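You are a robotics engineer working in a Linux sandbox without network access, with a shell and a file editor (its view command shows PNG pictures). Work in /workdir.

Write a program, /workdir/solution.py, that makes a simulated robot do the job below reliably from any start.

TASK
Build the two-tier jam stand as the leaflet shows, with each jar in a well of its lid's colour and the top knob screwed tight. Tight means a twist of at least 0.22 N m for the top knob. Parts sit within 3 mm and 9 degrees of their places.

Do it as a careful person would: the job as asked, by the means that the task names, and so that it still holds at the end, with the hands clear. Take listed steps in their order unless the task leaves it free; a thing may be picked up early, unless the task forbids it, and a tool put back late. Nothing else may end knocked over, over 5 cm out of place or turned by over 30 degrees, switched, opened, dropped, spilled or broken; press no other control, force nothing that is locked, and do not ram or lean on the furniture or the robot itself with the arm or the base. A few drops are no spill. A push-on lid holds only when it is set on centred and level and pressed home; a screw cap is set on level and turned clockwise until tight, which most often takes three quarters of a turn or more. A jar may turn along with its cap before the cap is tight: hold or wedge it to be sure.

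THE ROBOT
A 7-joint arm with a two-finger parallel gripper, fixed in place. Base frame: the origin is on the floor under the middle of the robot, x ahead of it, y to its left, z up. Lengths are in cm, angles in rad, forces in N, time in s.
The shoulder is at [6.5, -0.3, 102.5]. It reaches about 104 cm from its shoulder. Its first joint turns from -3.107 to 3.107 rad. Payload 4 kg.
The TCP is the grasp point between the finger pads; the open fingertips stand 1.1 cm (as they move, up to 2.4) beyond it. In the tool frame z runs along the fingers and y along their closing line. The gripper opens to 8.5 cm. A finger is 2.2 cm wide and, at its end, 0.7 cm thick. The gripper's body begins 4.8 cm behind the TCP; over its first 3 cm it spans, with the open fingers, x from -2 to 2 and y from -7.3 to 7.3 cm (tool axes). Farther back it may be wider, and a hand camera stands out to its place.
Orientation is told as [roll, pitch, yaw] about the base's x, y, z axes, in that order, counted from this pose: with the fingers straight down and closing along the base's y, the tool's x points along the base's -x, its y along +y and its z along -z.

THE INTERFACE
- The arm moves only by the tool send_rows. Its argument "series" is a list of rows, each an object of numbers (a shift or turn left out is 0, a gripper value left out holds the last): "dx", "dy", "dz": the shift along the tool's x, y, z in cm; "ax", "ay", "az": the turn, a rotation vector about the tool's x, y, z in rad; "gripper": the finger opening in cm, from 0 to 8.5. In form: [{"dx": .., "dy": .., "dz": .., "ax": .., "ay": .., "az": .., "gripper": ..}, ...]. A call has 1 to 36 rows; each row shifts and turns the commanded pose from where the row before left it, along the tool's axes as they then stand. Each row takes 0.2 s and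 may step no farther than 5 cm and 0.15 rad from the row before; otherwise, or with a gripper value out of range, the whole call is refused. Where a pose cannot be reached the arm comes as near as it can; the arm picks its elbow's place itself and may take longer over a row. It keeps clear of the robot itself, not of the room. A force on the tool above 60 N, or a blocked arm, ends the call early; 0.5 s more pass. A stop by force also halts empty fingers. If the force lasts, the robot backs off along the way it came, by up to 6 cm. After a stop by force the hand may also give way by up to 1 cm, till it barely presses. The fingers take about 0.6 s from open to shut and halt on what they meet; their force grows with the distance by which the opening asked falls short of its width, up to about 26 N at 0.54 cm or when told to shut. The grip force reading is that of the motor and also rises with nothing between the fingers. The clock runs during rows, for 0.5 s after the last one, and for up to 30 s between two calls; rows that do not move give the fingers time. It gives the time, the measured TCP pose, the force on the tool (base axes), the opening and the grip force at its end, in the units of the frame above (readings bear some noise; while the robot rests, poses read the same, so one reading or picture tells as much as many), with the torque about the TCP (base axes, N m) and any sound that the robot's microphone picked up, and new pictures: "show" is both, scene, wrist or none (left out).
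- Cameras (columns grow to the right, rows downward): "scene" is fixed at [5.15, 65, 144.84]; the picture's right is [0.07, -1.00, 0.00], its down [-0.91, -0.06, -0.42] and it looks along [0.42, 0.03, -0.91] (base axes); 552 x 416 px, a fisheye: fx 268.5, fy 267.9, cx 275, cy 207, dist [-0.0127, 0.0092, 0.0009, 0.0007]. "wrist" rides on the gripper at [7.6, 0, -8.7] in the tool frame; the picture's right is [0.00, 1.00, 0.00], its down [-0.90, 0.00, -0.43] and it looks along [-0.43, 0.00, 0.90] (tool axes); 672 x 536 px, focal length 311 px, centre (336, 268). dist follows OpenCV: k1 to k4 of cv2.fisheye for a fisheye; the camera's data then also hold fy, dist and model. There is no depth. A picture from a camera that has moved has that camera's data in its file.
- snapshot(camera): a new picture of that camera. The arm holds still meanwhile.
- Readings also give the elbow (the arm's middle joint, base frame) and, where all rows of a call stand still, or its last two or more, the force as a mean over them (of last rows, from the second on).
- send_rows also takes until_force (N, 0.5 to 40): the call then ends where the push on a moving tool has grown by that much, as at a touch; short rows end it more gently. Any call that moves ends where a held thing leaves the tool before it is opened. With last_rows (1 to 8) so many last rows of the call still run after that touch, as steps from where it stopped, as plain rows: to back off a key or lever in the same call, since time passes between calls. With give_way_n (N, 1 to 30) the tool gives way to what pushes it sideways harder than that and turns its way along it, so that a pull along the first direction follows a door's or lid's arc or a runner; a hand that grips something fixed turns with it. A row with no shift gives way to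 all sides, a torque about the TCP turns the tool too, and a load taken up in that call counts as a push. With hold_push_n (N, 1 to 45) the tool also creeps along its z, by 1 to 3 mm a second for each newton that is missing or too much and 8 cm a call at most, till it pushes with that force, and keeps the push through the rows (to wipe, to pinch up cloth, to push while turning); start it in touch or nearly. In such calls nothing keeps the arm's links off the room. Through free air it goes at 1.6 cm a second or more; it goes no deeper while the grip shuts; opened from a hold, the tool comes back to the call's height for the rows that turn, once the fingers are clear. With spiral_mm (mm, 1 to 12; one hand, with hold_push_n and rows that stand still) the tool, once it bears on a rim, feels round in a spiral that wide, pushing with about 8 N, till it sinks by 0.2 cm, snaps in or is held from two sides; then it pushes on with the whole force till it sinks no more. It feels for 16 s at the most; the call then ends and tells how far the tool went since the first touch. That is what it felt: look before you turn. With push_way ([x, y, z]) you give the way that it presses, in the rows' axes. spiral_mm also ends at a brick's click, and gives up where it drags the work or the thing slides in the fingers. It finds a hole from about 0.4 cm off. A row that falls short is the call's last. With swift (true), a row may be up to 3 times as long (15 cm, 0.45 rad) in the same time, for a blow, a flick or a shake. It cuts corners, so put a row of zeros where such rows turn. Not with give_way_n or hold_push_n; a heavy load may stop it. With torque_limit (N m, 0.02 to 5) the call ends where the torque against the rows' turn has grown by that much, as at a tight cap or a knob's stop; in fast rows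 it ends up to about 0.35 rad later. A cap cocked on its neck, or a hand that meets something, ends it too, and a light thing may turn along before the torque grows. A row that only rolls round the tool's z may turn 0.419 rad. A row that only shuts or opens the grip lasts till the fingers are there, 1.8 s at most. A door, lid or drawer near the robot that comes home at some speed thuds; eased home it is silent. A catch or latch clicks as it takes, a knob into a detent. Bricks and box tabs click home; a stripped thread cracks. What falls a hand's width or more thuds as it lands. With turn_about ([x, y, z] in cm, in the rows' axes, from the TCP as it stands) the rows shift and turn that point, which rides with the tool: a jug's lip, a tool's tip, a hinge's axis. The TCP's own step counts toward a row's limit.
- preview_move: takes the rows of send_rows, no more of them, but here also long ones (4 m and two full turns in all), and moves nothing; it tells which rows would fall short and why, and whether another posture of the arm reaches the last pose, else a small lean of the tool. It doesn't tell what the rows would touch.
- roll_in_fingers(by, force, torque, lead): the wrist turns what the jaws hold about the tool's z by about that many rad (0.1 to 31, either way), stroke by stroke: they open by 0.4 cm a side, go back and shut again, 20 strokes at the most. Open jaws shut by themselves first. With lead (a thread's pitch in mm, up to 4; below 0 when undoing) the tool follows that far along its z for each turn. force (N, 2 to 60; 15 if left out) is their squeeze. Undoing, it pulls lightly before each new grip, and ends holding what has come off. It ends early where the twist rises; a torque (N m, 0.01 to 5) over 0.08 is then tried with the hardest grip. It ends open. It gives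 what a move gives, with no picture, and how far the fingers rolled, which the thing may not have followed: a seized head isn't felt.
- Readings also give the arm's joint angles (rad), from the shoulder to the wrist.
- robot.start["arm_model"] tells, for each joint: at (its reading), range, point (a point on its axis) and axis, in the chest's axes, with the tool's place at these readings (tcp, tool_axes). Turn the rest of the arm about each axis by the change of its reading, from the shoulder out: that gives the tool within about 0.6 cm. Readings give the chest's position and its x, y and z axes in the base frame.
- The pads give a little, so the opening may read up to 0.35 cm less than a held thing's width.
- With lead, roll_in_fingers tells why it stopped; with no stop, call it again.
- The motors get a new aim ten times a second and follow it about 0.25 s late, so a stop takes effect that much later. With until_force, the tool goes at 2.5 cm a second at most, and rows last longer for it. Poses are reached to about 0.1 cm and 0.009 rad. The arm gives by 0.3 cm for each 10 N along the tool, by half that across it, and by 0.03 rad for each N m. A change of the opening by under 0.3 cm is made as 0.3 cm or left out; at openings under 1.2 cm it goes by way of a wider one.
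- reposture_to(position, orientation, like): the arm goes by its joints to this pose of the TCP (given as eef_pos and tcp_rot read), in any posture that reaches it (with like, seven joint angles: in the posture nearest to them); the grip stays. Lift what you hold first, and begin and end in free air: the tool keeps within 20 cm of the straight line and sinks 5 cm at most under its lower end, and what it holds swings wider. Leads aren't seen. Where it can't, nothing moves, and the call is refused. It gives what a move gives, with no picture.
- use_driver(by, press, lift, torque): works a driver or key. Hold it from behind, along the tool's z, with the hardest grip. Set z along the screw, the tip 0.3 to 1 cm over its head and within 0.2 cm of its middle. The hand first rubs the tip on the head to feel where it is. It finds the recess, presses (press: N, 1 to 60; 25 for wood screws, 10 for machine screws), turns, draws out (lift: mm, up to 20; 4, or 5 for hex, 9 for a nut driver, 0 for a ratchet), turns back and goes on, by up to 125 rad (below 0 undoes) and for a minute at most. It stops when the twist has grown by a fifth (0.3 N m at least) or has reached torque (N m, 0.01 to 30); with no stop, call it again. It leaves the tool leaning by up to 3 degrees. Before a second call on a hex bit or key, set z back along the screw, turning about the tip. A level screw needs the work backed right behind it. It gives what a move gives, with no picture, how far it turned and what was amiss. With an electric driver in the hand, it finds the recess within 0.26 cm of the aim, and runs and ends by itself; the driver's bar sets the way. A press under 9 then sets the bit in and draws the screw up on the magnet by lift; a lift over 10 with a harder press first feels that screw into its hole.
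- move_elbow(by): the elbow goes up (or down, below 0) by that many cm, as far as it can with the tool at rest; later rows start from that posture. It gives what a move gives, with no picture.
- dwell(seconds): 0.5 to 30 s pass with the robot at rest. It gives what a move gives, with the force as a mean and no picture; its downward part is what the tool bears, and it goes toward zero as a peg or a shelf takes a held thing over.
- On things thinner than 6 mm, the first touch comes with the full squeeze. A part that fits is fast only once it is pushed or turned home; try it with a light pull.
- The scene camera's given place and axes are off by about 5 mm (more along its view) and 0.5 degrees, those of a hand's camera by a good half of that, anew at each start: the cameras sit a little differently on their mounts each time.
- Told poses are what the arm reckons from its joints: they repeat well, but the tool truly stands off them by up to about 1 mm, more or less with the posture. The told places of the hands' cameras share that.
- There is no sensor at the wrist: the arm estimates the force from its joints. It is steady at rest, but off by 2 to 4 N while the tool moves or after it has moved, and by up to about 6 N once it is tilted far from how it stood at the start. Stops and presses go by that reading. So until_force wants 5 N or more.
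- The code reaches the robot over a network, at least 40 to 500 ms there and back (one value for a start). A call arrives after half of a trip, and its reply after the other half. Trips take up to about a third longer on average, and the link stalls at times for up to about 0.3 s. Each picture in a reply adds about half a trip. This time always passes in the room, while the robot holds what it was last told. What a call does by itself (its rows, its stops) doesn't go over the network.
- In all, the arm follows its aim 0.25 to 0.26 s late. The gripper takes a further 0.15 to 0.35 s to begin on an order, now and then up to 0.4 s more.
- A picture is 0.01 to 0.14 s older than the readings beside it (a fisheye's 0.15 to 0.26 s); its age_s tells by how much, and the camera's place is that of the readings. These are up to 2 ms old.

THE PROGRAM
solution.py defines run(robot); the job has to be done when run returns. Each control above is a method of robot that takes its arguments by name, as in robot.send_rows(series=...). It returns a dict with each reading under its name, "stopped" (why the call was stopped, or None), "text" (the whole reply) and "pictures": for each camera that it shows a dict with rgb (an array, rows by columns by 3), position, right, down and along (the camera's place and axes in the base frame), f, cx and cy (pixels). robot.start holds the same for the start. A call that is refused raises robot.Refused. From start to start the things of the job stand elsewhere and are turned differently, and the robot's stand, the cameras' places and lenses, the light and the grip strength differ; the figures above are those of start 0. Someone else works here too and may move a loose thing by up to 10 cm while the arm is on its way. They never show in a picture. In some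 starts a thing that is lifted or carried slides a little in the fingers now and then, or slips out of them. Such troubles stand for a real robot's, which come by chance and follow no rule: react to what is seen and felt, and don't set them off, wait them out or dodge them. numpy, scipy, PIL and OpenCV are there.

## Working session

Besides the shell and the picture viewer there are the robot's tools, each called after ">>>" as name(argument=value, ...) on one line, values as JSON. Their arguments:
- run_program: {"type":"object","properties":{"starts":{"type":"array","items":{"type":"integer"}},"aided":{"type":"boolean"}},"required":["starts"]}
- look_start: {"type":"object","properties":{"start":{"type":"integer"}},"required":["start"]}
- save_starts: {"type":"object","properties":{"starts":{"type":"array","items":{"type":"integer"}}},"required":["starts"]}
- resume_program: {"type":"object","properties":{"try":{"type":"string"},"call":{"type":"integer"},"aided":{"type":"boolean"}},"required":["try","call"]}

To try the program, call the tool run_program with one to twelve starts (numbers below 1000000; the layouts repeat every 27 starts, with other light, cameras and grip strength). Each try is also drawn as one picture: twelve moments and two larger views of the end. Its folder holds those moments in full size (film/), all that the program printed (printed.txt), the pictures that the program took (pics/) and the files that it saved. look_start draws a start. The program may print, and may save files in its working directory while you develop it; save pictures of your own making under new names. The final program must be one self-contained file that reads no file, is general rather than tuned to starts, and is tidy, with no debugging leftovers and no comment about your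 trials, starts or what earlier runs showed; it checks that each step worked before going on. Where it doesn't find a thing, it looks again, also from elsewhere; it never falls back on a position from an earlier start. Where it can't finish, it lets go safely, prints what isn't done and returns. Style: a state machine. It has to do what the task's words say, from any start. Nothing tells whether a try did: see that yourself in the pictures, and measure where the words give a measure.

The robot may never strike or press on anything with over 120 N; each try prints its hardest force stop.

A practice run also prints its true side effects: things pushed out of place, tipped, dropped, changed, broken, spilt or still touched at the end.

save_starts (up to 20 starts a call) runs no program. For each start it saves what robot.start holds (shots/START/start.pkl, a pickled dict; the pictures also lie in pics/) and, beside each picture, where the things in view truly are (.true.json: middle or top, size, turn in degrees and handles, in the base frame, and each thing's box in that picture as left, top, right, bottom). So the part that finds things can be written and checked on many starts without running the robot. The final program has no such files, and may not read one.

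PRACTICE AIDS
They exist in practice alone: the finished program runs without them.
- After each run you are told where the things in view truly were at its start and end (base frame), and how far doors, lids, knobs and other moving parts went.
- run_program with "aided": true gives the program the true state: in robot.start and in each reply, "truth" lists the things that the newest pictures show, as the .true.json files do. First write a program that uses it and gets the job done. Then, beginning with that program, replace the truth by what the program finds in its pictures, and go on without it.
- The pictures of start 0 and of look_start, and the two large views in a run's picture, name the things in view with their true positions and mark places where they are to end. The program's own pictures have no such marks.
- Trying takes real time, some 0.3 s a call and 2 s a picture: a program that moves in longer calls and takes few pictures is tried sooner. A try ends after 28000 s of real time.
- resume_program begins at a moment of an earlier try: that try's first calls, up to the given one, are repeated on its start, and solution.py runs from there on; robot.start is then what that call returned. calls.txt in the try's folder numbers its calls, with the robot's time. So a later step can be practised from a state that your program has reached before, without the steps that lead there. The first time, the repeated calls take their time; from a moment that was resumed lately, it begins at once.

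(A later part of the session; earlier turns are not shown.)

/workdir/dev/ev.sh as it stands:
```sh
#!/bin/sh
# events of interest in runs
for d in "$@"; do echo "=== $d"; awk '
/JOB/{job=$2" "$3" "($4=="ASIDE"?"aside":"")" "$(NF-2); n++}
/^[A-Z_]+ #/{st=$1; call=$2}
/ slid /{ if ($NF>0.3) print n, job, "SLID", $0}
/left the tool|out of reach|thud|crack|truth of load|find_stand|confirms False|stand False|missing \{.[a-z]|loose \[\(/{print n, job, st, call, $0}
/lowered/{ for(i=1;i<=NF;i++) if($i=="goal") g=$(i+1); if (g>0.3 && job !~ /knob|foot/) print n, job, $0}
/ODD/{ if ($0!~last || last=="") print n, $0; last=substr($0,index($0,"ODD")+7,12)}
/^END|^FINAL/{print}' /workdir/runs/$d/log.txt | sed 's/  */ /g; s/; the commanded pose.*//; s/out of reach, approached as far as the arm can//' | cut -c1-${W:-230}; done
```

View /workdir/pics/a.png

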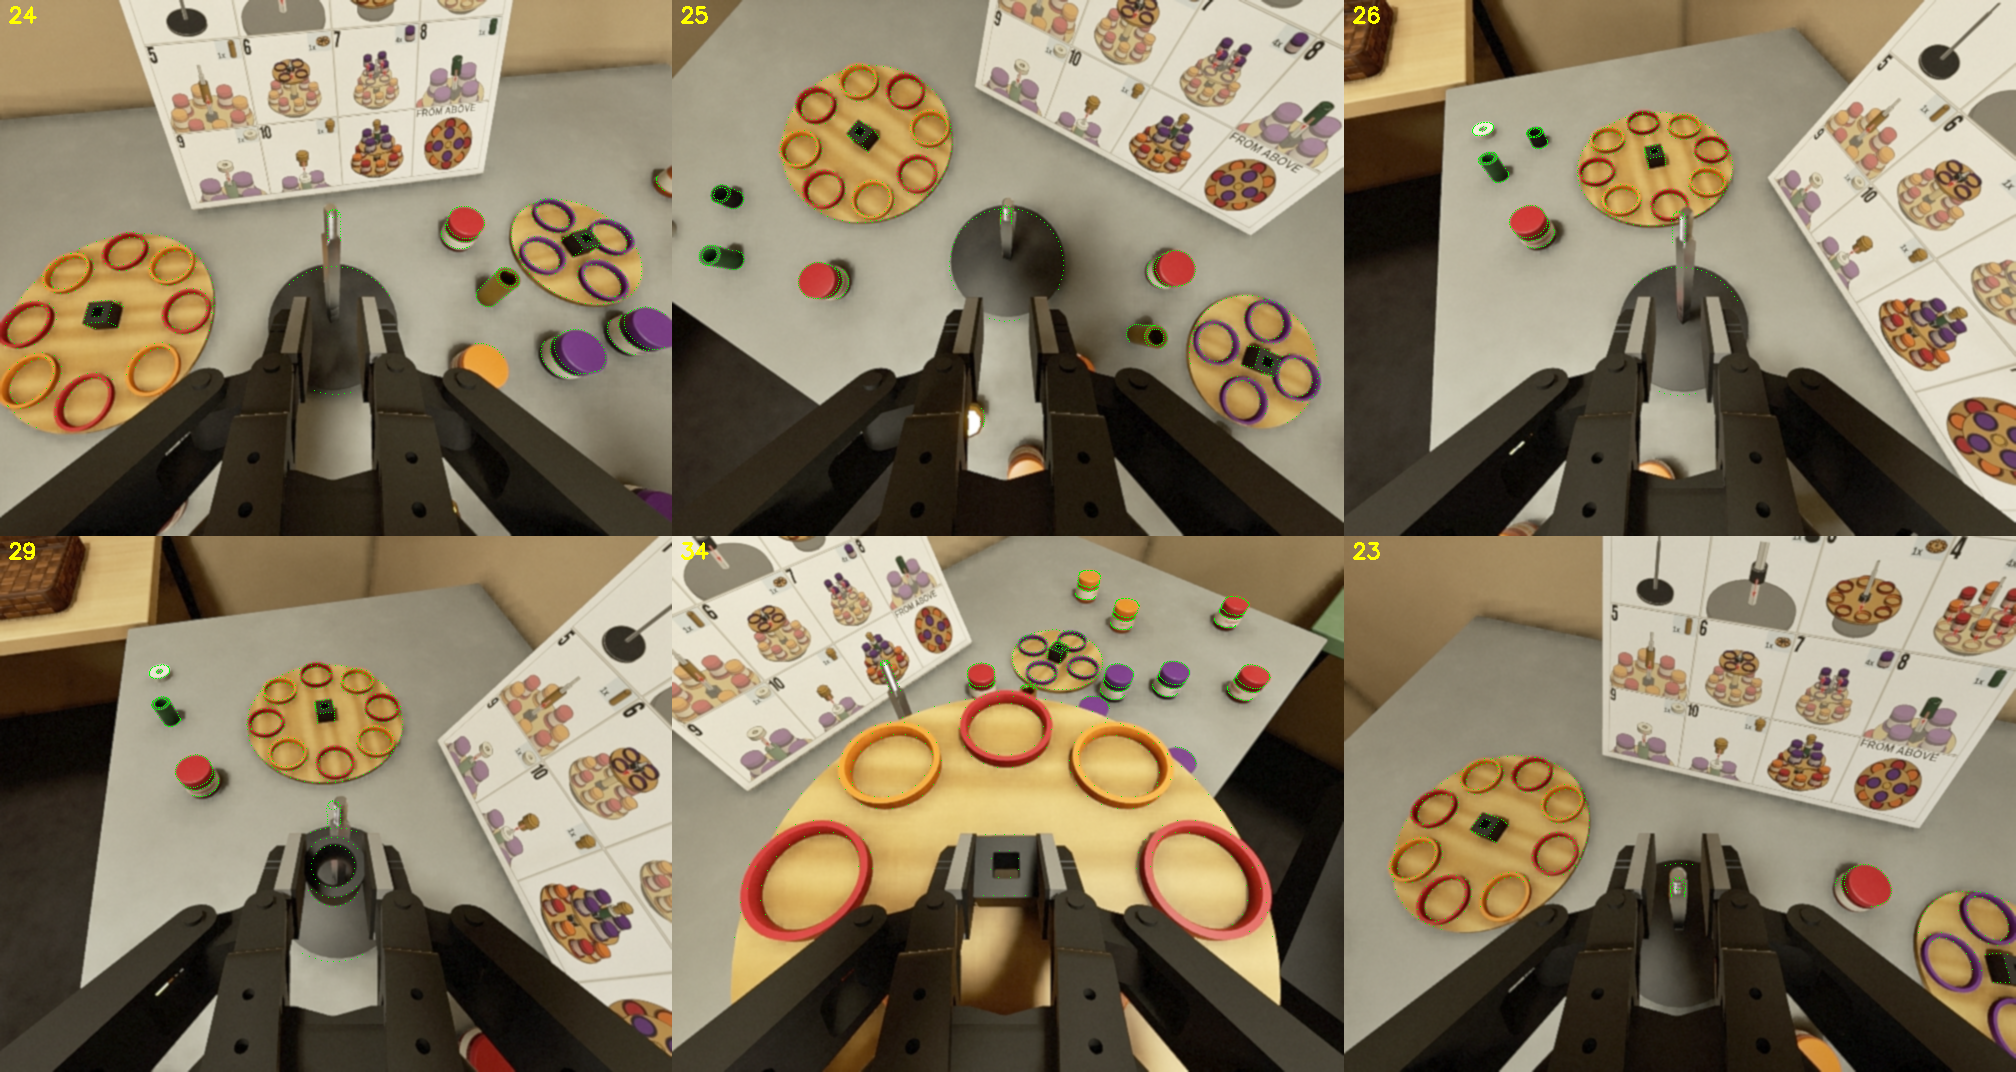

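```bash
cd /workdir && cat src/d_world.py
```

```text
# ---------------------------------------------------------------- what is where

EDGE_SPREAD = 0.15  # blurred edges make a held part seem nearer by this much


class Leaflet:
    """The leaflet as an obstacle: a board that leans back from its foot line."""
    TOP, LEAN = 101.5, 0.38

    def __init__(self, a, b):
        self.middle = at_height((a + b) / 2, TABLE)
        self.along = unit(at_height(b - a, 0))
        self.half = max(apart(a, b) / 2, 42 - apart(a, b) / 2) + 1
        front = np.cross(UP, self.along)
        self.front = front * np.sign(front @ (SHOULDER - self.middle))

    def distance(self, points):
        offset = points - self.middle
        ahead = offset @ (self.front * np.cos(self.LEAN) + UP * np.sin(self.LEAN))
        return separation(ahead, abs(offset @ self.along) - self.half, points[..., 2] - self.TOP)


def find_leaflet(views):
    """Finds the leaflet's foot line: the near side of a wide patch that is white and printed."""
    cell, steps = 0.5, np.arange(-120, 120, 0.5)
    points = combinations(SHOULDER[0] + steps, steps, [TABLE]).reshape(len(steps), -1, 3)
    votes, seen = np.zeros((2,) + points.shape[:2], np.float32)
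    for view in views:
        uv = view.project(points)
        colour, clear = sample(view.colour, uv), sample(view.clear, uv)
        votes += clear * ramp(colour.min(2), 1.18, 1.28)
        seen += clear
    white = (votes > 0.45 * np.maximum(seen, 1)) & (radius(points) > 50)
    white = cv2.morphologyEx(white.astype(np.uint8), cv2.MORPH_CLOSE, np.ones((3, 3), np.uint8))
    count, labels, stats, _ = cv2.connectedComponentsWithStats(white)
    if count < 2 or stats[1:, cv2.CC_STAT_AREA].max() * cell ** 2 < 100:
        return None
    patch = points[labels == 1 + np.argmax(stats[1:, cv2.CC_STAT_AREA])][:, :2].astype(np.float32)
    hull = cv2.approxPolyDP(cv2.convexHull(patch), 1.0, True)[:, 0]
    near = [(a, b) for a, b in zip(hull, np.roll(hull, 1, 0))
            if abs(wrap(bearing(a, b) - azimuth((a + b) / 2), np.pi)) > 0.9 and radius((a + b) / 2) < radius(patch.mean(0))]
    return Leaflet(*max(near, key=lambda ends: apart(*ends))) if near else None


def rate(view, thing, reach):
    """Fits a thing near its place in a picture and gives the evidence (0 to 1) that it is there."""
    return locate(view, thing, reach) * (0.5 + 0.5 * likeness(view, thing))


class World:
    """The loose parts, the stand as far as it is built, the held part, and the leaflet."""

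    def __init__(self):
        self.mount = Mount()
        self.guesses = []
        self.stand = []
        self.held = None
        self.leaflet = None
        self.area = None
        self.handled = Counter()  # how often each part was taken up
        self.failed = []  # poses of the hand that did not work

    def blockers(self):
        return self.stand + ([self.held] if self.held else [])

    def wanted(self):
        """How many parts of each kind are still loose."""
        return Counter(COUNT) - Counter(thing.kind for thing in self.blockers())

    def loose(self, kind=None):
        """The loose parts, as far as they are known."""
        left, found = self.wanted(), []
        for thing in best_apart([t for t in self.guesses if left[t.kind] and t.score > 0.3]):
            left[thing.kind] -= 1
            if left[thing.kind] >= 0 and kind in (None, thing.kind):
                found.append(thing)
        return found

    def missing(self):
        """How many loose parts of each kind are not found."""
        return self.wanted() - Counter(thing.kind for thing in self.loose())

    def obstacles(self):
        loose = self.loose()
        return self.stand + loose + [t for t in self.guesses if t.score > 0.5 and t not in loose]

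    def riders(self, tier):
        """The jars that stand on a tier."""
        return [thing for thing in self.stand if thing.kind in {jar for _, jar in wells(tier.kind)}]

    def on_stand(self, kind):
        return next((thing for thing in self.stand if thing.kind == kind), None)

    def forget(self, thing):
        self.guesses = [t for t in self.guesses if apart(t.middle, thing.middle) > thing.radius]
        self.stand = [t for t in self.stand if t is not thing]

    def take(self, thing):
        self.forget(thing)
        self.held = thing
        self.handled[thing] += 1

    def put(self, thing, on_stand):
        self.held = None
        (self.stand if on_stand else self.guesses).append(thing)

    def margin(self, points):
        """How far points lie inside the area in which the parts were laid out."""
        return np.array([cv2.pointPolygonTest(self.area, (float(p[0]), float(p[1])), True) for p in points])

    def lookouts(self, count):
        """Spots all over the area of the parts, others for each count."""
        steps = np.arange(-100, 100, 20.0) + 7.5 * count % 20
        spots = combinations(steps, steps, [TABLE])
        return list(spots[(self.margin(spots) > -8) & (radius(spots) > 25)])

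    def add(self, found):
        """Takes in those findings that are new and lie where a part can be."""
        for thing in found:
            behind = self.leaflet and self.leaflet.distance(thing.origin) < 0
            astray = self.area is not None and self.margin([thing.origin])[0] < -30
            if not behind and not astray and not any(thing.matches(guess) for guess in self.guesses):
                self.guesses.append(thing)

    def sightings(self, views, reach):
        """Rates each guess by all of these pictures, and pairs it with those that show it."""
        pairs = []
        for thing in self.guesses:
            probes = {view: thing.copy() for view in views if view.coverage(thing) > 0.6}
            scores = {view: rate(view, probe, reach) for view, probe in probes.items()}
            seen = [view for view, score in scores.items() if score > 0.35]
            if scores:
                thing.score = (sum(scores.values()) + max(scores.values())) / (len(scores) + 1.3)
            if seen:
                thing.origin = np.median([probes[view].origin for view in seen], 0)
                pairs.append((thing, seen))
        return pairs

    def calibrate(self, views, more=()):
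        """Fits the camera's mount and the places of the parts to these pictures and any more sightings."""
        for reach, reaches in ((1.3, (7, 5, 4, 3, 2)), (0.4, (3, 2, 1.5, 1.5))):
            pairs, sure = self.sightings(views, reach), self.loose()
            adjust([pair for pair in pairs if pair[0] in sure] + list(more), mount=self.mount, reaches=reaches)
            for view in views:
                view.update()
        self.guesses = [thing for thing in self.guesses if thing.score > 0.25]

    def map_table(self, views):
        self.leaflet = find_leaflet(views)
        guesses, self.guesses = sorted(self.guesses, key=lambda t: -t.score), []
        self.add(guesses)
        rims = np.vstack([thing.origin + thing.radius * circle(12) for thing in self.loose()])
        self.area = cv2.convexHull(rims[:, :2].astype(np.float32))

    def see(self, view):
        """Brings the loose parts up to date with a picture; a doubtful or missing one may have fallen over."""
        wanted, loose, fallen = self.wanted(), self.loose(), []
        for thing in self.guesses:
            if view.coverage(thing) > 0.7:
                probe, near = thing.copy(), ramp(view.scale(thing.middle), 3, 14)
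                score = rate(view, probe, 0.9)
                thing.score += (0.15 + 0.55 * near) * (score - thing.score)
                if score > 0.4 and (near > 0.6 or apart(probe.origin, thing.origin) > 0.4):
                    thing.take_pose(probe)
                    turn_to_label(view, thing)
                if score < 0.6 and thing in loose:
                    fallen += fallen_at(view, thing.kind, view.project(thing.middle), thing.level)
        self.guesses = [thing for thing in self.guesses if thing.score > 0.2 and thing.kind in wanted]
        found = detect(view, wanted) + detect(view, self.missing(), fallen_at) + rated(view, fallen)
        for thing in found:
            thing.score *= 0.75
        self.add(found)

    def see_on_parts(self, view):
        """Looks for missing parts where they may have fallen on others: on a wide one, or down the post."""
        missing = [kind for kind in self.missing() if SIZE[kind][0] < 5]
        for base in [thing for thing in self.obstacles() if thing.radius > 5 and view.coverage(thing) > 0.3]:
            found = detect(view, missing, standing_at, base) + detect(view, missing, fallen_at, base)
            self.add(thing for thing in found if 2 * HUB < apart(thing.middle, base.origin) < base.radius
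                     and thing.score > 0.4 and (thing.poise > 0.2 or thing.kind not in JARS))
        kind = next((kind for kind in STACK if not self.on_stand(kind)), None)
        if kind in self.missing():
            part = Thing(kind, at_height(self.stand[0].origin, seat(kind)))
            turn_to_paint(view, part)
            if view.coverage(part) > 0.5 and rate(view, part.copy(), 0.4) > 0.5:
                self.stand.append(part)

    def examine(self, place, views):
        """Fits the height and lean of a part that has fallen on another, at about this place."""
        for thing in self.loose():
            if apart(thing.middle, place) < 2.5 and thing.level > TABLE + 0.4:
                adjust([(thing, views)], lambda _: np.diag([1, 1, 0.5, 0.2, 0.2, 0.2]), reaches=(6, 4, 3, 2, 1.5))

    def landmark(self, view):
        """The wide part of the stand that a picture shows best."""
        return max((thing for thing in self.stand if thing.radius > 5), key=view.coverage)

    def stand_is_there(self, view):
        """Whether a picture shows the stand in its place; None if too little of it is in view."""
        mark = self.landmark(view)
        if view.coverage(mark) < 0.25:
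            return None
        steps = np.linspace(-0.5, 0.5, 13) * view.scale(mark.origin)
        if mark.kind in TIERS:
            self.refit_tier(view, mark)
        return bool(view.match(mark, combinations(steps, steps), 150).max() > 0.28)

    def find_stand(self, view):
        """Looks for the stand up to a hand's breadth from its place, and tells whether it was found."""
        mark, blockers = self.landmark(view), view.blockers
        view.blockers = [thing for thing in blockers if thing is self.held]
        found, steps = [], np.arange(-12, 12.1, 3)
        for offset in combinations(steps, steps, [0]):
            probe = Thing(mark.kind, mark.origin + offset)
            for reach in (1.8, 0.6):
                turn_to_paint(view, probe)
                match = view.slide(probe, reach)
            probe.score = locate(view, probe, 0.4) if match > 0.3 else 0.0
            found.append(probe)
        view.blockers = blockers
        best = max(found, key=lambda thing: thing.score)
        if best.score > 0.35:
            carry_along(self.stand, mark.copy(), best)
        return best.score > 0.35

    def refit_load(self, view):
        """Fits the held part to a picture, and tells whether it has slid in the fingers."""
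        held, before = self.held, self.held.copy()
        ray, shifts, starts = unit(held.middle - view.eye), combinations((-1, 0, 1), range(-50, 30)), []
        for depth in np.arange(-0.6, 2.8, 0.15):
            held.origin = before.origin + depth * ray
            scores = view.match(held, shifts, 130)
            starts.append((scores.max(), held.origin + shifts[scores.argmax()] @ view.axes[:2] / view.scale(held.middle)))
        fits = []
        for _, origin in [(1, before.origin)] + sorted(starts, key=lambda start: -start[0])[:3]:
            held.origin, held.axes = origin, before.axes
            adjust([(held, [view])], in_fingers(view, bool(fits)), reaches=(6, 4, 3, 2, 1.5, 1.5))
            fits.append(Thing(held.kind, held.origin, held.axes, view.support(held)))
        firm, free = fits[0], max(fits[1:], key=lambda fit: fit.score)
        slid = free.score > 0.45 and (free.score - firm.score) * np.linalg.norm(free.middle - firm.middle) > 0.045
        held.take_pose(free if slid else firm)
        held.origin += slid * EDGE_SPREAD * ray
        held.score = free.score
        return bool(slid)

    def refit_knob(self, view, knob):
        """Fits the height of the knob on its thread to a close picture and gives the support."""
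        before = knob.copy()
        knob.origin = at_height(self.stand[0].origin, seat(KNOB))
        view.scan(knob, UP, -0.3, 1.2)
        adjust([(knob, [view])], lambda _: np.diag([0.05, 0.05, 0.3, 0, 0, 0]))
        knob.score = view.support(knob)
        if knob.score < 0.25:
            knob.take_pose(before)
        return knob.score

    def confirms(self, view, part):
        """Whether a picture shows a part of the stand where it is meant to be."""
        steps = np.linspace(-0.4, 0.4, 13) * view.scale(part.middle)
        return bool(view.match(part, combinations(steps, steps), 150).max() > (0.4 if part.kind in JARS else 0.25))

    def check_jars(self, views):
        """Counts a jar as loose again if these pictures don't show it down in its well."""
        for jar in [thing for thing in self.stand if thing.kind in JARS]:
            seen = [view for view in views if view.coverage(jar) > 0.5]
            nominal = jar.copy()
            adjust([(jar, seen)], lambda _: np.diag([0.3, 0.3, 0.3, 0.04, 0.04, 0]), reaches=(6, 4, 3, 2, 1.5))
            jar.score = max((view.support(jar) for view in seen), default=1.0)
            if jar.score < 0.35 or apart(jar.middle, nominal.middle) > 0.6 or jar.middle[2] > nominal.middle[2] + 0.4:
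                self.forget(jar)
                self.guesses.append(jar)
            else:
                jar.take_pose(nominal)

    def refit_tier(self, view, tier):
        """Fits a tier, which has play on the post and tips toward its jars, to a picture."""
        before, riders = tier.copy(), self.riders(tier)
        burden = sum((jar.origin - tier.origin for jar in riders), np.zeros(3)) * [1, 1, 0]
        tipped = rot(TIER_PLAY * np.cross(UP, burden) / max(np.linalg.norm(burden), 12))
        tier.origin = at_height(self.stand[0].origin, seat(tier.kind))
        fits = []
        for turn in np.linspace(-0.1, 0.1, 11):
            tier.axes = tipped @ spin(2, before.yaw + turn)
            fits.append((view.match(tier, combinations(*[(-2, 0, 2)] * 2)).max() - abs(turn) / 2, turn, tier.axes))
        tier.axes = max(fits)[2]
        adjust([(tier, [view])], on_post, reaches=(4, 3, 2, 1.5))
        carry_along(riders, before, tier)

    def refit_post(self, view):
        """Fits the place of the post to a close picture."""
        foot = self.stand[0]
        before = foot.copy()
        adjust([(foot, [view])], lambda _: np.diag([0.15, 0.15, 0, 0, 0, 0]), reaches=(5, 4, 3, 2, 1.5))
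        shift_along(self.stand[1:], before, foot)
```

```bash
cd /workdir && cat src/c_vision.py
```

```text
# ---------------------------------------------------------------- pictures and outlines

def sample(image, uv):
    """Values of an image at an array of pixel places."""
    flat = np.asarray(uv, np.float32).reshape(-1, 2)
    size = len(flat)
    grid = np.resize(flat, (size // 1000 + 1, 1000, 2))
    values = cv2.remap(image, grid, None, cv2.INTER_LINEAR, borderMode=cv2.BORDER_REPLICATE)
    return values.reshape((-1,) + image.shape[2:])[:size].reshape(np.shape(uv)[:-1] + image.shape[2:])


def blur(image, sigma):
    return cv2.GaussianBlur(image, (0, 0), sigma)


class Mount:
    """What is learnt about the hand camera: its offset from the told pose, and its colour cast."""

    def __init__(self):
        self.offset = np.zeros(6)
        self.cast = np.array([1.04, 1.0, 0.9], np.float32)

    def learn_cast(self, views):
        grey = np.vstack([view.grey_pixels(view.rgb / self.cast) for view in views])
        if len(grey) > 1000:
            cast = np.median(grey, 0) * self.cast
            self.cast = cast / cast.mean()
        for view in views:
            view.update()


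class View:
    """A picture of the hand camera with its geometry, colours and edges."""

    def __init__(self, reply, mount):
        picture = reply["pictures"]["wrist"]
        self.mount = mount
        self.blockers = []
        self.tcp, self.tool = tool_pose(reply)
        self.opening = float(reply["grip_width"])
        self.told_eye = np.array(picture["position"], float)
        self.told_axes = np.array([picture["right"], picture["down"], picture["along"]], float)
        self.focal, self.centre = picture["f"], np.array([picture["cx"], picture["cy"]], float)
        self.rgb = blur(np.asarray(picture["rgb"], np.float32), 0.8)
        gain = 1 / (blur(self.rgb.mean(2), 4) + 20)[..., None]
        self.gx = cv2.Sobel(self.rgb, cv2.CV_32F, 1, 0, scale=1 / 8) * gain
        self.gy = cv2.Sobel(self.rgb, cv2.CV_32F, 0, 1, scale=1 / 8) * gain
        xx, yy, xy = (self.gx ** 2).sum(2), (self.gy ** 2).sum(2), (self.gx * self.gy).sum(2)
        self.grain = np.dstack([xx - yy, 2 * xy]) / (xx + yy + 0.1 ** 2)[..., None]
        self.update()

    def update(self):
        """Takes over the mount's calibration."""
        self.eye = self.told_eye + self.mount.offset[:3] @ self.told_axes
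        self.axes = rot(self.mount.offset[3:]).T @ self.told_axes
        hidden = np.zeros(self.rgb.shape[:2], np.uint8)
        for corners in hand_hulls(self.opening):
            uv = self.project(self.tcp + corners @ self.tool.T)
            cv2.fillConvexPoly(hidden, cv2.convexHull(np.round(uv).astype(np.int32)), 1)
        hidden[[0, -1]] = hidden[:, [0, -1]] = 1
        margin = 9 if self.mount.offset.any() else 25
        self.clear = (1 - cv2.dilate(hidden, np.ones((margin, margin), np.uint8))).astype(np.float32)
        balanced = self.rgb / self.mount.cast
        grey = self.grey_pixels(balanced)
        self.colour = balanced / (float(np.median(grey.mean(1))) if len(grey) > 300 else 140.0)
        pixels = self.colour[::4, ::4][self.clear[::4, ::4] > 0]
        self.wood = np.median(np.vstack([pixels[(tints(pixels)["wood"] > 0.9) & (pixels[:, 0] > 0.8)], np.ones(3)]), 0)

    def grey_pixels(self, image):
        pixels = image[::4, ::4][self.clear[::4, ::4] > 0]
        return pixels[(pixels.min(1) > 0.8 * pixels.max(1)) & (pixels.max(1) > 75)]

    def project(self, points):
        local = (np.asarray(points) - self.eye) @ self.axes.T
        return self.centre + self.focal * local[..., :2] / np.maximum(local[..., 2:], 0.5)

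    def on_level(self, uv, z):
        """Where the rays through these pixels meet a level plane."""
        flat = (np.asarray(uv, float) - self.centre) / self.focal
        rays = flat @ self.axes[:2] + self.axes[2]
        return self.eye + rays * (z - self.eye[2]) / np.minimum(rays[..., 2:], -0.05)

    def scale(self, point):
        """Pixels for each cm at this point."""
        return self.focal / max((point - self.eye) @ self.axes[2], 1.0)

    def unblocked(self, points, own=None):
        """Which of these points no blocker hides; own is the thing that they lie on."""
        solids = solids_of(thing for thing in self.blockers if thing is not own)
        return passes(points, self.eye, solids + [0, 0, 0.1, 0, -0.05])

    def shows(self, points, own=None):
        return (sample(self.clear, self.project(points)) > 0.99) & self.unblocked(points, own)

    def colours(self, points, own=None):
        """The colours of those points that are in view."""
        return sample(self.colour, self.project(points))[self.shows(points, own)]

    def coverage(self, thing):
        """The share of a thing's outline that is in view."""
        points, _, weights = thing.edges(self.eye)
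        return float(weights @ self.shows(points, thing) / weights.sum())

    def trace(self, thing):
        """A thing's edges in this picture: points, pixels, pixel normals, weights, and their full sum."""
        points, tangents, weights = thing.edges(self.eye)
        uv = self.project(points)
        step = self.project(points + 0.01 * tangents) - uv
        normals = step[:, ::-1] * [1, -1] / np.maximum(np.linalg.norm(step, axis=1, keepdims=True), 1e-9)
        return points, uv, normals, weights * self.unblocked(points, thing), weights.sum()

    def match(self, thing, shifts, most=1000):
        """How well edges run along a thing's outline (-1 to 1), for each shift of it in pixels."""
        _, uv, normals, weights, whole = self.trace(thing)
        stride = np.count_nonzero(weights) // most + 1
        keep = np.flatnonzero(weights)[::stride]
        if not len(keep):
            return np.zeros(len(shifts))
        uv, (nx, ny), weights = uv[keep], normals[keep].T, weights[keep] * stride
        places = uv + shifts[:, None]
        seen = sample(self.clear, places) * weights
        agreement = (sample(self.grain, places) * np.stack([nx ** 2 - ny ** 2, 2 * nx * ny], 1)).sum(-1)
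        least = 0.15 if thing in self.blockers else 0.5
        return (agreement * seen).sum(1) / np.maximum(seen.sum(1), least * whole)

    def support(self, thing):
        return float(self.match(thing, np.zeros((1, 2)))[0])

    def slide(self, thing, reach):
        """Shifts a thing on its level, by up to reach, to where its outline matches best."""
        anchor = thing.middle if thing.lean > 0.3 else thing.point(UP * min(thing.height, 3.0))
        span = min(reach * self.scale(anchor), 100)
        steps = np.linspace(-span, span, 2 * int(span / 1.4) + 3)
        shifts = combinations(steps, steps)
        scores = self.match(thing, shifts, 130)
        best = int(np.argmax(scores))
        thing.origin = thing.origin + self.on_level(self.project(anchor) + shifts[best], anchor[2]) - anchor
        return float(scores[best])

    def scan(self, thing, direction, least, most):
        """Shifts a thing in a direction to where its outline matches best, and tells by how much."""
        start, steps, scores = thing.origin, np.arange(least, most, 0.1), []
        for step in steps:
            thing.origin = start + step * direction
            scores.append(self.match(thing, combinations((-2, -1, 0, 1, 2), (-0.5, 0.5))).max())
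        best = steps[np.argmax(scores)]
        thing.origin = start + best * direction
        return best

    def across(self, places, normals):
        """The strength of the picture's edges at these places, across these normals."""
        change = sample(self.gx, places) * normals[..., :1] + sample(self.gy, places) * normals[..., 1:]
        return np.linalg.norm(change, axis=-1)

    def measure(self, thing, reach):
        """Finds the picture's edges near a thing's outline.

        Gives the outline's points, their gaps to the edges in pixels, the gaps' gradients
        with respect to a shift of the points, and weights.
        """
        points, uv, normals, weights, _ = self.trace(thing)
        steps = np.arange(-reach - 0.5, reach + 0.6, 0.5)
        strength = self.across(uv[:, None] + steps[:, None] * normals[:, None], normals[:, None])
        left, mid, right = strength[:, :-2], strength[:, 1:-1], strength[:, 2:]
        peaks = (mid >= left) * (mid > right) * np.sqrt(mid) * np.exp(-0.5 * (steps[1:-1] / reach) ** 2)
        pick = np.arange(len(uv)), peaks.argmax(1)
        left, mid, right = left[pick], mid[pick], right[pick]
        gaps = steps[1:-1][pick[1]] + 0.25 * (right - left) / np.maximum(2 * mid - left - right, 1e-6)
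        weights = weights * (peaks[pick] > 0) * ramp(mid, 0.03, 0.14) * (sample(self.clear, uv) > 0.99)
        depth = np.maximum((points - self.eye) @ self.axes[2], 0.5)
        inward = -(normals * (uv - self.centre)).sum(1) / self.focal
        gradients = np.column_stack([normals, inward]) @ self.axes * (self.focal / depth)[:, None]
        keep = weights > 0
        return points[keep], gaps[keep], gradients[keep], weights[keep]


def at_rest(thing):
    """The ways in which a thing at rest may be off: rows of (shift, turn), each one standard deviation."""
    turns = thing.kind in TIERS or thing.lean > 0.3
    return np.diag([2.0, 2.0, 0, 0, 0, 0.3 * turns])


def in_fingers(view, slid):
    """The ways in which a held thing may be off, if it has slid between the pads or not."""
    shift, turn = (0.4, 0.04) if slid else (0.06, 0.01)
    return lambda _: np.diag([shift, 0.05, shift, 0.003, turn, 0.005]) @ np.kron(np.eye(2), view.tool.T)


def on_post(_):
    """The ways in which a tier may be off, given its play on the post."""
    return np.diag([0.1, 0.1, 0.03, 0.015, 0.015, 0.03])


def adjust(sightings, freedom=at_rest, mount=None, reaches=(3, 2, 2, 1.5)):
    """Fits things to the pictures that show them; sightings is a list of (thing, views).

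    With a mount, the camera's offset is fitted along with them.
    """
    views = {view for _, seen in sightings for view in seen}
    ways = [freedom(thing) for thing, _ in sightings]
    mount_ways = np.diag([0.4] * 3 + [0.008] * 3)
    total = np.zeros(6 * len(sightings) + 6)
    if mount:
        total[-6:] = mount.offset / np.diag(mount_ways)
    for reach in reaches:
        normal, right = np.eye(len(total)), -total
        for i, (thing, seen) in enumerate(sightings):
            slots = np.r_[6 * i:6 * i + 6, -6:0]
            for view in seen:
                points, gaps, gradients, weights = view.measure(thing, reach)
                own = np.hstack([gradients, np.cross(points - thing.middle, gradients)]) @ ways[i].T
                camera = -np.hstack([gradients @ view.told_axes.T,
                                     np.cross(points - view.eye, gradients) @ view.axes.T]) @ mount_ways
                rows = np.hstack([own, camera * bool(mount)])
                weights = weights / (1 + (gaps / (0.4 * reach)) ** 2) * min(1.0, 60 / max(weights.sum(), 1))
                normal[np.ix_(slots, slots)] += rows.T @ (rows * weights[:, None])
                right[slots] += rows.T @ (gaps * weights)
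        change = np.linalg.solve(normal, right)
        total = total + change
        for i, (thing, _) in enumerate(sightings):
            step, middle = change[6 * i:6 * i + 6] @ ways[i], thing.middle
            thing.axes = rot(step[3:]) @ thing.axes
            thing.origin = middle + step[:3] - thing.axes[:, 2] * thing.height / 2
        if mount:
            mount.offset = total[-6:] @ mount_ways
            for view in views:
                view.update()


class Post(Thing):
    """The square part of the foot's post, whose edges tell how the foot is turned."""

    def edges(self, eye):
        found = square_edges((eye - self.origin) @ self.axes, POST, 5.0, POST_TOP - 0.3, 40, rim=0, crease=1)
        return self.point(found[:, :3]), found[:, 3:6] @ self.axes.T, found[:, 6]


def turn_to_post(views, foot):
    """Turns the foot so that its square post fits these pictures."""
    def strength(yaw):
        post = Post(FOOT, foot.origin, spin(2, yaw))
        traces = [(view, view.trace(post)) for view in views]
        return sum(np.mean(np.sqrt(view.across(uv, normals)) * sample(view.clear, uv))
                   for view, (_, uv, normals, _, _) in traces)

    post = Post(FOOT, foot.origin, spin(2, max(np.arange(60) * np.pi / 120, key=strength)))
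    adjust([(post, views)], lambda _: np.diag([0.1, 0.1, 0, 0, 0, 0.1]), reaches=(2, 2, 1.5, 1.5))
    foot.axes = post.axes


# ---------------------------------------------------------------- colours and detection

def tints(colour):
    """How much (0 to 1) each white-balanced colour looks like each material."""
    hsv = cv2.cvtColor(np.asarray(colour, np.float32).reshape(-1, 1, 3), cv2.COLOR_RGB2HSV)
    hue, saturation, value = np.moveaxis(hsv.reshape(np.shape(colour)), -1, 0)

    def near(middle, width):
        return ramp(abs(wrap(hue - middle, 360)), width + 8, width)

    shadow = near(35, 20) * ramp(saturation + 0.6 * value, 0.85, 0.7)
    return {RED: near(0, 9) * ramp(saturation, 0.15, 0.4) * ramp(value, 0.15, 0.3),
            ORANGE: near(29, 12) * ramp(saturation, 0.2, 0.75) * ramp(value, 0.4, 0.8),
            PURPLE: near(285, 38) * ramp(saturation, 0.12, 0.35) * ramp(value, 0.06, 0.14),
            "wood": near(35, 15) * ramp(saturation, 0.25, 0.4) * ramp(value, 0.2, 0.4),
            "table": np.maximum(ramp(saturation, 0.25, 0.15), shadow) * ramp(value, 0.14, 0.24)
            * ramp(value, 1.5, 1.35)}


def ring_colours(view, thing, radii, heights, count=16):
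    """Colours on circles about a thing's axis, where they are in view."""
    return view.colours(thing.point(np.vstack([r * circle(count) + z * UP for r in radii for z in heights])), thing)


def surroundings(view, thing):
    """Colours just outside a thing's silhouette."""
    heights = -0.9 * thing.lying, FOOT_RIM if thing.kind == FOOT else thing.height + 0.9 * thing.lying
    ends = view.project(thing.point(np.outer(heights, UP)))
    rims = thing.point([(thing.radius + 0.9) * circle(20) + z * UP for z in heights])
    outward = (view.project(rims) - ends[:, None]) @ (ends[1] - ends[0]) * [[-1], [1]] >= 0
    return view.colours(rims[outward], thing)


def right_way_up(view, jar):
    """How much whiter (-1 to 1) a jar is at its label than at its neck; below 0, its ends are swapped."""
    eye = (view.eye - jar.origin) @ jar.axes
    points = jar.point(GLASS * unit(eye * [1, 1, 0]) + np.outer((2.85, 1.3), UP))
    if apart(eye, (0, 0)) < GLASS or apart(*view.project(points)) < 3 or not view.shows(points, jar).all():
        return 0.0
    across = np.linspace(-0.6, 0.6, 7)[:, None] * unit(np.cross(jar.axes[:, 2], view.eye - jar.origin))
    neck, label = np.median(sample(view.colour, view.project(points[:, None] + across)).min(2), 1)
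    return float((label - neck) / (label + neck + 0.1))


def turn_to_label(view, thing):
    """Swaps a jar's ends if the pictures so far show its label nearer to the lid."""
    if thing.kind in JARS:
        thing.poise += right_way_up(view, thing)
        if thing.poise < -0.25:
            thing.origin, thing.axes = thing.point(thing.height * UP), thing.axes * [-1, 1, -1]
            thing.poise = -thing.poise


def likeness(view, thing):
    """How well (0 to 1) the colours at a thing's place suit its kind."""
    kind, height = thing.kind, thing.height
    radii = {FOOT: (4, 6), LARGE: (3, 5), SMALL: (6.8,), KNOB: (0.4, 0.9, 1.4), WASHER: (0.9, 1.2)}
    radii = radii.get(kind, (0.8, 1.6) if kind in JARS else (1.05,))
    if thing.upright:
        top = ring_colours(view, thing, radii, [height if thing.radius < 5 else PLATE])
    else:
        top = ring_colours(view, thing, [0.55 * thing.radius], height * np.array([0.1, 0.5, 0.9]))
    around = surroundings(view, thing)
    if len(top) < 8 * len(radii) or len(around) < 6:
        return 0.0
    on_grey = tints(around)["table"]
    ground = np.median(around[on_grey > 0.5] if (on_grey > 0.5).sum() > 2 else around, 0)
    if thing.level > TABLE + 0.4:
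        on_grey, ground = np.ones(len(around)), view.wood if kind in (ORANGE, BRASS, KNOB) else np.ones(3)
    r, g, b = np.maximum(np.median(top, 0), 0.01) / np.maximum(ground, 0.02)
    light, blue, green = (r + g + b) / 3, b / r, g / max(r, b)
    bore = ring_colours(view, thing, [0.1 if kind == WASHER else 0.4], [height], 6)
    hollow = 1 - np.median(bore.mean(1)) / max(np.median(top.mean(1)), 0.02) if len(bore) else 0.0
    hollow = max(hollow, thing.lying)
    shiny = ramp(light, 1.1, 1.3) * ramp(blue, 0.98, 0.9)
    brassy = max(ramp(blue, 0.75, 0.5), shiny) * ramp(green, 1.15, 1.02) * ramp(g / r, 0.3, 0.42)
    if kind in JARS:
        fit = ramp(tints(top)[kind].mean(), 0.05, 0.45) * ramp(blue if kind == ORANGE else 0, 0.85, 0.7)
    elif kind in TIERS:
        painted = paint(view, thing, np.array([thing.yaw]))[0]
        fit = ramp(tints(top)["wood"].mean(), 0.1, 0.4) * ramp(painted, 0.1, 0.4)
    elif kind in (FOOT, BLACK):
        fit = ramp(light, 0.85, 0.65) * ramp(green, 1.35, 1.15) * ramp(blue, 0.5, 0.7) * ramp(blue, 2.2, 1.7)
    elif kind == GREEN:
        fit = ramp(green, 1.1, 1.3)
    elif kind == WASHER:
        fit = ramp(light, 1.05, 1.2) * ramp(hollow, 0.1, 0.25) * ramp(blue, 0.55, 0.7)
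    elif kind == BRASS:
        fit = brassy * ramp(hollow, 0.1, 0.4)
    else:
        fit = brassy
    if thing.lying:
        on_grey = on_grey * (abs(around - np.median(top, 0)).max(1) > 0.2 * around.max(1))
    return float(fit * ramp(on_grey.mean() - 0.2 * thing.lying, 0.15, 0.4))


def paint(view, tier, yaws):
    """For each of these yaws of a tier, how much of its red or purple rings shows that colour."""
    jar = wells(tier.kind)[0][1]
    rings = np.vstack([middle + (WELL + WELL_RING) / 2 * circle(12) + RING * UP
                       for middle, kind in wells(tier.kind) if kind == jar])
    points = tier.origin + np.einsum("yij,pj->ypi", spin(2, yaws), rings)
    seen = view.shows(points, tier)
    return (tints(sample(view.colour, view.project(points)))[jar] * seen).sum(1) / np.maximum(seen.sum(1), 12)


def turn_to_paint(view, thing):
    """Turns a tier so that its coloured rings lie where the picture shows them."""
    if thing.kind in TIERS:
        yaws = np.arange(45) * np.pi / 90
        thing.axes = spin(2, yaws[np.argmax(paint(view, thing, yaws))])


def locate(view, thing, reach):
    """Moves a thing to where its outline fits a picture, within reach of its place, and gives the support."""
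    if view.slide(thing, reach) < 0.2:
        return 0.0
    adjust([(thing, [view])], reaches=(3, 2, 1.5))
    return max(view.support(thing), 0.0)


class Chart:
    """A picture redrawn on a level plane, for finding blobs of known size."""
    CELL = 0.3

    def __init__(self, view, z):
        height = view.eye[2] - z
        ahead = view.on_level(view.centre, z) - view.eye
        middle = view.eye + ahead * min(1.0, 0.8 * height / max(np.hypot(*ahead[:2]), 1e-6))
        steps = np.arange(-1.3 * height - 4, 1.3 * height + 4, self.CELL)
        self.points = combinations(middle[0] + steps, middle[1] + steps, [z]).reshape(len(steps), -1, 3)
        uv = view.project(self.points)
        self.colour = sample(view.colour, uv)
        self.clear = sample(view.clear, uv)
        self.clear[self.clear > 0] *= view.unblocked(self.points[self.clear > 0])

    def mean(self, image, sigma):
        return blur(image * self.clear, sigma / self.CELL) / (blur(self.clear, sigma / self.CELL) + 1e-3)

    def blobs(self, image, r, floor, most, where=True):
        """The places where image is higher in a disc of radius r than round it."""
        response = (self.mean(image, 0.5 * r) - self.mean(image, 1.1 * r)) * ((self.clear > 0.99) & where)
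        size = 2 * int(r / self.CELL) + 1
        peaks = (response > floor) & (response >= cv2.dilate(response, np.ones((size, size), np.uint8)))
        return self.points[peaks][np.argsort(-response[peaks])[:most]]

    def seeds(self, wanted, base):
        """Places worth a closer look, each with a kind of part that might be there."""
        tint = tints(self.colour)
        red, _, blue = np.moveaxis(np.log(self.colour + 0.15), -1, 0)
        within = apart(self.points, base.origin) < base.radius + 1 if base else True
        on_ground = within if base else self.mean(tint["table"], 3.0) > 0.2
        on_wood = self.mean(tint["wood"], 3.0) > 0.35
        searches = [((kind,), tint[kind], 2.2, 0.1, 8, within) for kind in JARS]
        searches += [(SLEEVES + (KNOB,), -blue, 1.4, 0.08, 35, on_ground),
                     ((WASHER, KNOB, BRASS), red, 1.6, 0.025, 35, on_ground),
                     (TIERS, -self.colour[..., 0], 1.5, 0.06, 6, on_wood),
                     ((FOOT,), -blue, 7.0, 0.1, 6)]
        return [(point, kind) for kinds, *search in searches if any(kind in wanted for kind in kinds)
                for point in self.blobs(*search) for kind in kinds if kind in wanted]


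def standing_at(view, kind, uv, level):
    """The standing part of this kind that a blob in a picture may be, as a list."""
    blob_height = FOOT_RIM if kind == FOOT else SIZE[kind][1] * (0.8 if kind in JARS + (WASHER,) else 0.6)
    thing = Thing(kind, at_height(view.on_level(uv, level + blob_height), level))
    for reach in (1.2, 0.6) if kind in TIERS else (2.0 if kind == FOOT else 1.2,):
        turn_to_paint(view, thing)
        match = view.slide(thing, reach)
    if match < 0.25 or likeness(view, thing) < 0.1:
        return []
    adjust([(thing, [view])], reaches=(3, 2, 1.5))
    return [thing]


def fallen_at(view, kind, uv, level):
    """The lying or upturned parts of this kind that a blob in a picture may be."""
    spot, two_ended = at_height(view.on_level(uv, level + SIZE[kind][0]), level), kind in JARS + (KNOB,)
    things = [resting(kind, spot, np.pi / 2, k * np.pi / 12) for k in range(24 if two_ended else 12)]
    if SIZE[kind][0] > 5 or view.scale(spot) < 5 or max(likeness(view, thing) for thing in things[:12:4]) < 0.1:
        return []
    things += [resting(kind, spot, np.pi)] * (kind == KNOB)
    things = sorted(things, key=lambda thing: -view.slide(thing, 2.0))[:4]
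    for thing in things:
        adjust([(thing, [view])], reaches=(5, 3, 2, 1.5))
    return [thing for thing in things if view.coverage(thing) > 0.85]


def rated(view, things):
    """Those of these things that a picture shows, each with its score."""
    for thing in things:
        thing.score = view.support(thing) * likeness(view, thing)
        turn_to_label(view, thing)
    return best_apart([thing for thing in things if thing.score > (0.3 if thing.upright else 0.4)])


def detect(view, wanted, finder=standing_at, base=None):
    """The wanted kinds of parts in a picture, on the table or else on a wide part that is their base."""
    level = base.origin[2] + (PLATE + RING) / 2 if base else TABLE
    seeds = Chart(view, level + 2.5).seeds(wanted, base) if wanted else []
    return rated(view, [thing for point, kind in seeds for thing in finder(view, kind, view.project(point), level)])


def best_apart(things):
    """Of things that claim the same place, keeps the best rated."""
    kept = []
    for thing in sorted(things, key=lambda t: -t.score * t.radius ** 0.25):
        if all(apart(thing.middle, k.middle) > thing.radius + k.radius - 0.8 for k in kept):
            kept.append(thing)
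    return kept
```

```bash
cd /workdir && W=200 dev/ev.sh 026_start8 026_start9 026_start10 026_start11 026_start13 | grep -v "^FINAL\|^END"; grep -n -B14 -A14 "find_stand True" runs/026_start11/log.txt | cut -c1-170
```

```text
=== 026_start8
=== 026_start9
7 pic 42 ODD [('orange jar', [58.0, 24.0, 79.5], 90)]
=== 026_start10
=== 026_start11
4 purple jar aside t0.30 SLID load err[-0.12, -0.39, -0.56] tilt 0/2.7 True sup 0.74 cov 0.62 slid 0.68
5 foot ASIDE t0.93 STUDY #116 stand False foot sup 0.08 cov 0.66 err[-0.83, -1.16, 0.0] tilt 0/0.0 dyaw -0.1
5 foot ASIDE t0.93 STUDY #116 find_stand True err[0.08, 0.02, 0.0] tilt 0/0.0 dyaw 38.0
23 washer from[3.9, t0.30 CARRY #508 #509 send_rows t1167.4 pos[28.16, 63.98, 77.65] F[0.3, -0.4, 0.7] M[0.18, 0.1, 0.16] w0.0 q[1.2, 0.9, 0.0, 1.3, -0.0, 0.6, 0.0] stopped in row 17: the held thing l
23 washer from[3.9, t0.30 CARRY #508 truth of load n/a load at [28.3, 64.3, 75.0]
25 top knob t0.00 CHOOSE #619 END real 3615 cpu 128 {'survey': 1, 'choose': 42, 'study': 3, 'approach': 25, 'grasp': 25, 'carry': 24, 'align': 23, 'lower': 24, 'release': 23, 'check': 23, 'find_stand'
=== 026_start13
2 large tier t1.05 CARRY #57 #58 send_rows t181.4 pos[28.15, 57.71, 84.31] F[-0.7, -3.4, -0.2] M[0.35, -0.41, 0.32] w0.0 q[1.3, 0.9, -0.4, 1.9, -1.1, -1.1, 0.5] stopped in row 11: the held thing left 
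2 large tier t1.05 CARRY #57 truth of load err[1.94, -3.23, 7.09] tilt 0/0.2 dyaw 1.1 load at [29.0, 58.4, 81.1]
6 orange jar t0.15 CARRY #142 #143 send_rows t426.6 pos[59.87, 32.63, 86.77] F[0.5, -1.2, 1.0] M[0.03, -0.16, 0.04] w1.51 q[0.5, 0.8, -0.1, 1.2, 0.0, 1.0, 0.4] stopped in row 17: the held thing left t
6 orange jar t0.15 CARRY #142 truth of load err[-1.55, 4.42, 9.0] tilt 0/0.9 load at [59.9, 32.7, 83.0]
13 red jar t0.15 SLID load err[0.02, -0.03, -0.11] tilt 1/1.3 True sup 0.87 cov 0.61 slid 0.54
114-GRASP #105 t232.8 pose[50.73, 55.4, 98.9, 1.05, 0.93] q[0.6, 0.6, -0.3, 1.7, 0.6, -0.0, -0.3]
115-    width 1.0
116-    gripped err[0.14, 0.03, -0.0] tilt 0/0.8 dyaw -1.5 41.7
117-CARRY #110 t246.2 pose[50.61, 55.32, 82.84, 1.05, 0.92] q[0.8, 0.9, 0.0, 1.8, 0.5, -0.5, -0.3]
118-    carried err[0.01, -0.06, -0.15] tilt 7/0.5 dyaw -0.3 1.0 [1.2, -0.1, -17.1]
119-LOWER #111 t250.1 pose[43.28, 48.14, 84.67, 0.91, 0.94] q[1.0, 0.7, 0.2, 2.2, 0.1, -0.7, -0.2]
120-    lowered err[-0.1, -0.07, -0.12] tilt 7/0.4 dyaw -0.1 above goal 0.38 [0.6, 1.8, -9.4]
121-RELEASE #113 t252.6 pose[43.15, 48.08, 83.03, 0.91, 0.93] q[1.0, 0.8, 0.2, 2.2, 0.1, -0.7, -0.2]
122-CHECK #115 t258.5 pose[43.09, 48.01, 98.52, 0.91, 0.93] q[1.0, 0.4, 0.1, 2.1, 0.2, -0.3, -0.2]
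123-  pic 30
124-CHOOSE #116 t259.3 pose[43.09, 48.01, 98.52, 0.91, 0.93] q[1.0, 0.4, 0.1, 2.1, 0.2, -0.3, -0.2]
125-STUDY #116 t259.3 pose[43.09, 48.01, 98.52, 0.91, 0.93] q[1.0, 0.4, 0.1, 2.1, 0.2, -0.3, -0.2]
126-  pic 31
127-    stand False foot sup 0.08 cov 0.66 err[-0.83, -1.16, 0.0] tilt 0/0.0 dyaw -0.1
128:    find_stand True err[0.08, 0.02, 0.0] tilt 0/0.0 dyaw 38.0
129-    foot err[0.08, 0.02, 0.0] tilt 0/0.0 dyaw 38.0
130-FIND_STAND #120 t270.4 pose[35.94, 47.15, 97.0, 0.21, 0.93] q[1.5, 0.5, 0.0, 1.9, 1.3, 0.9, -2.2]
131-  pic 32
132-    stand True foot sup 0.80 cov 1.00 err[0.08, 0.02, 0.0] tilt 0/0.0 dyaw 38.0
133-CHOOSE #123 t279.0 pose[36.11, 38.94, 108.0, 0.91, 0.6] q[0.4, 0.1, -0.5, 1.9, 0.1, 0.6, -0.1]
134-STUDY #123 t279.0 pose[36.11, 38.94, 108.0, 0.91, 0.6] q[0.4, 0.1, -0.5, 1.9, 0.1, 0.6, -0.1]
135-  pic 33
136-    stand True foot sup 0.70 cov 0.61 err[0.08, 0.02, 0.0] tilt 0/0.0 dyaw 38.0
137-  pic 34
138-    stand True foot sup 0.72 cov 0.83 err[0.08, 0.02, 0.0] tilt 0/0.0 dyaw 38.0
139-  pic 35
140-    stand True foot sup 0.64 cov 0.62 err[0.08, 0.02, 0.0] tilt 0/0.0 dyaw 38.0
141-    foot err[0.08, 0.0, 0.0] tilt 0/0.0 dyaw -2.5
142-CHOOSE #129 t299.9 pose[45.01, 42.03, 97.0, 1.61, 0.93] q[-0.3, 1.1, -1.4, 1.8, 0.7, 0.4, 0.5]
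```

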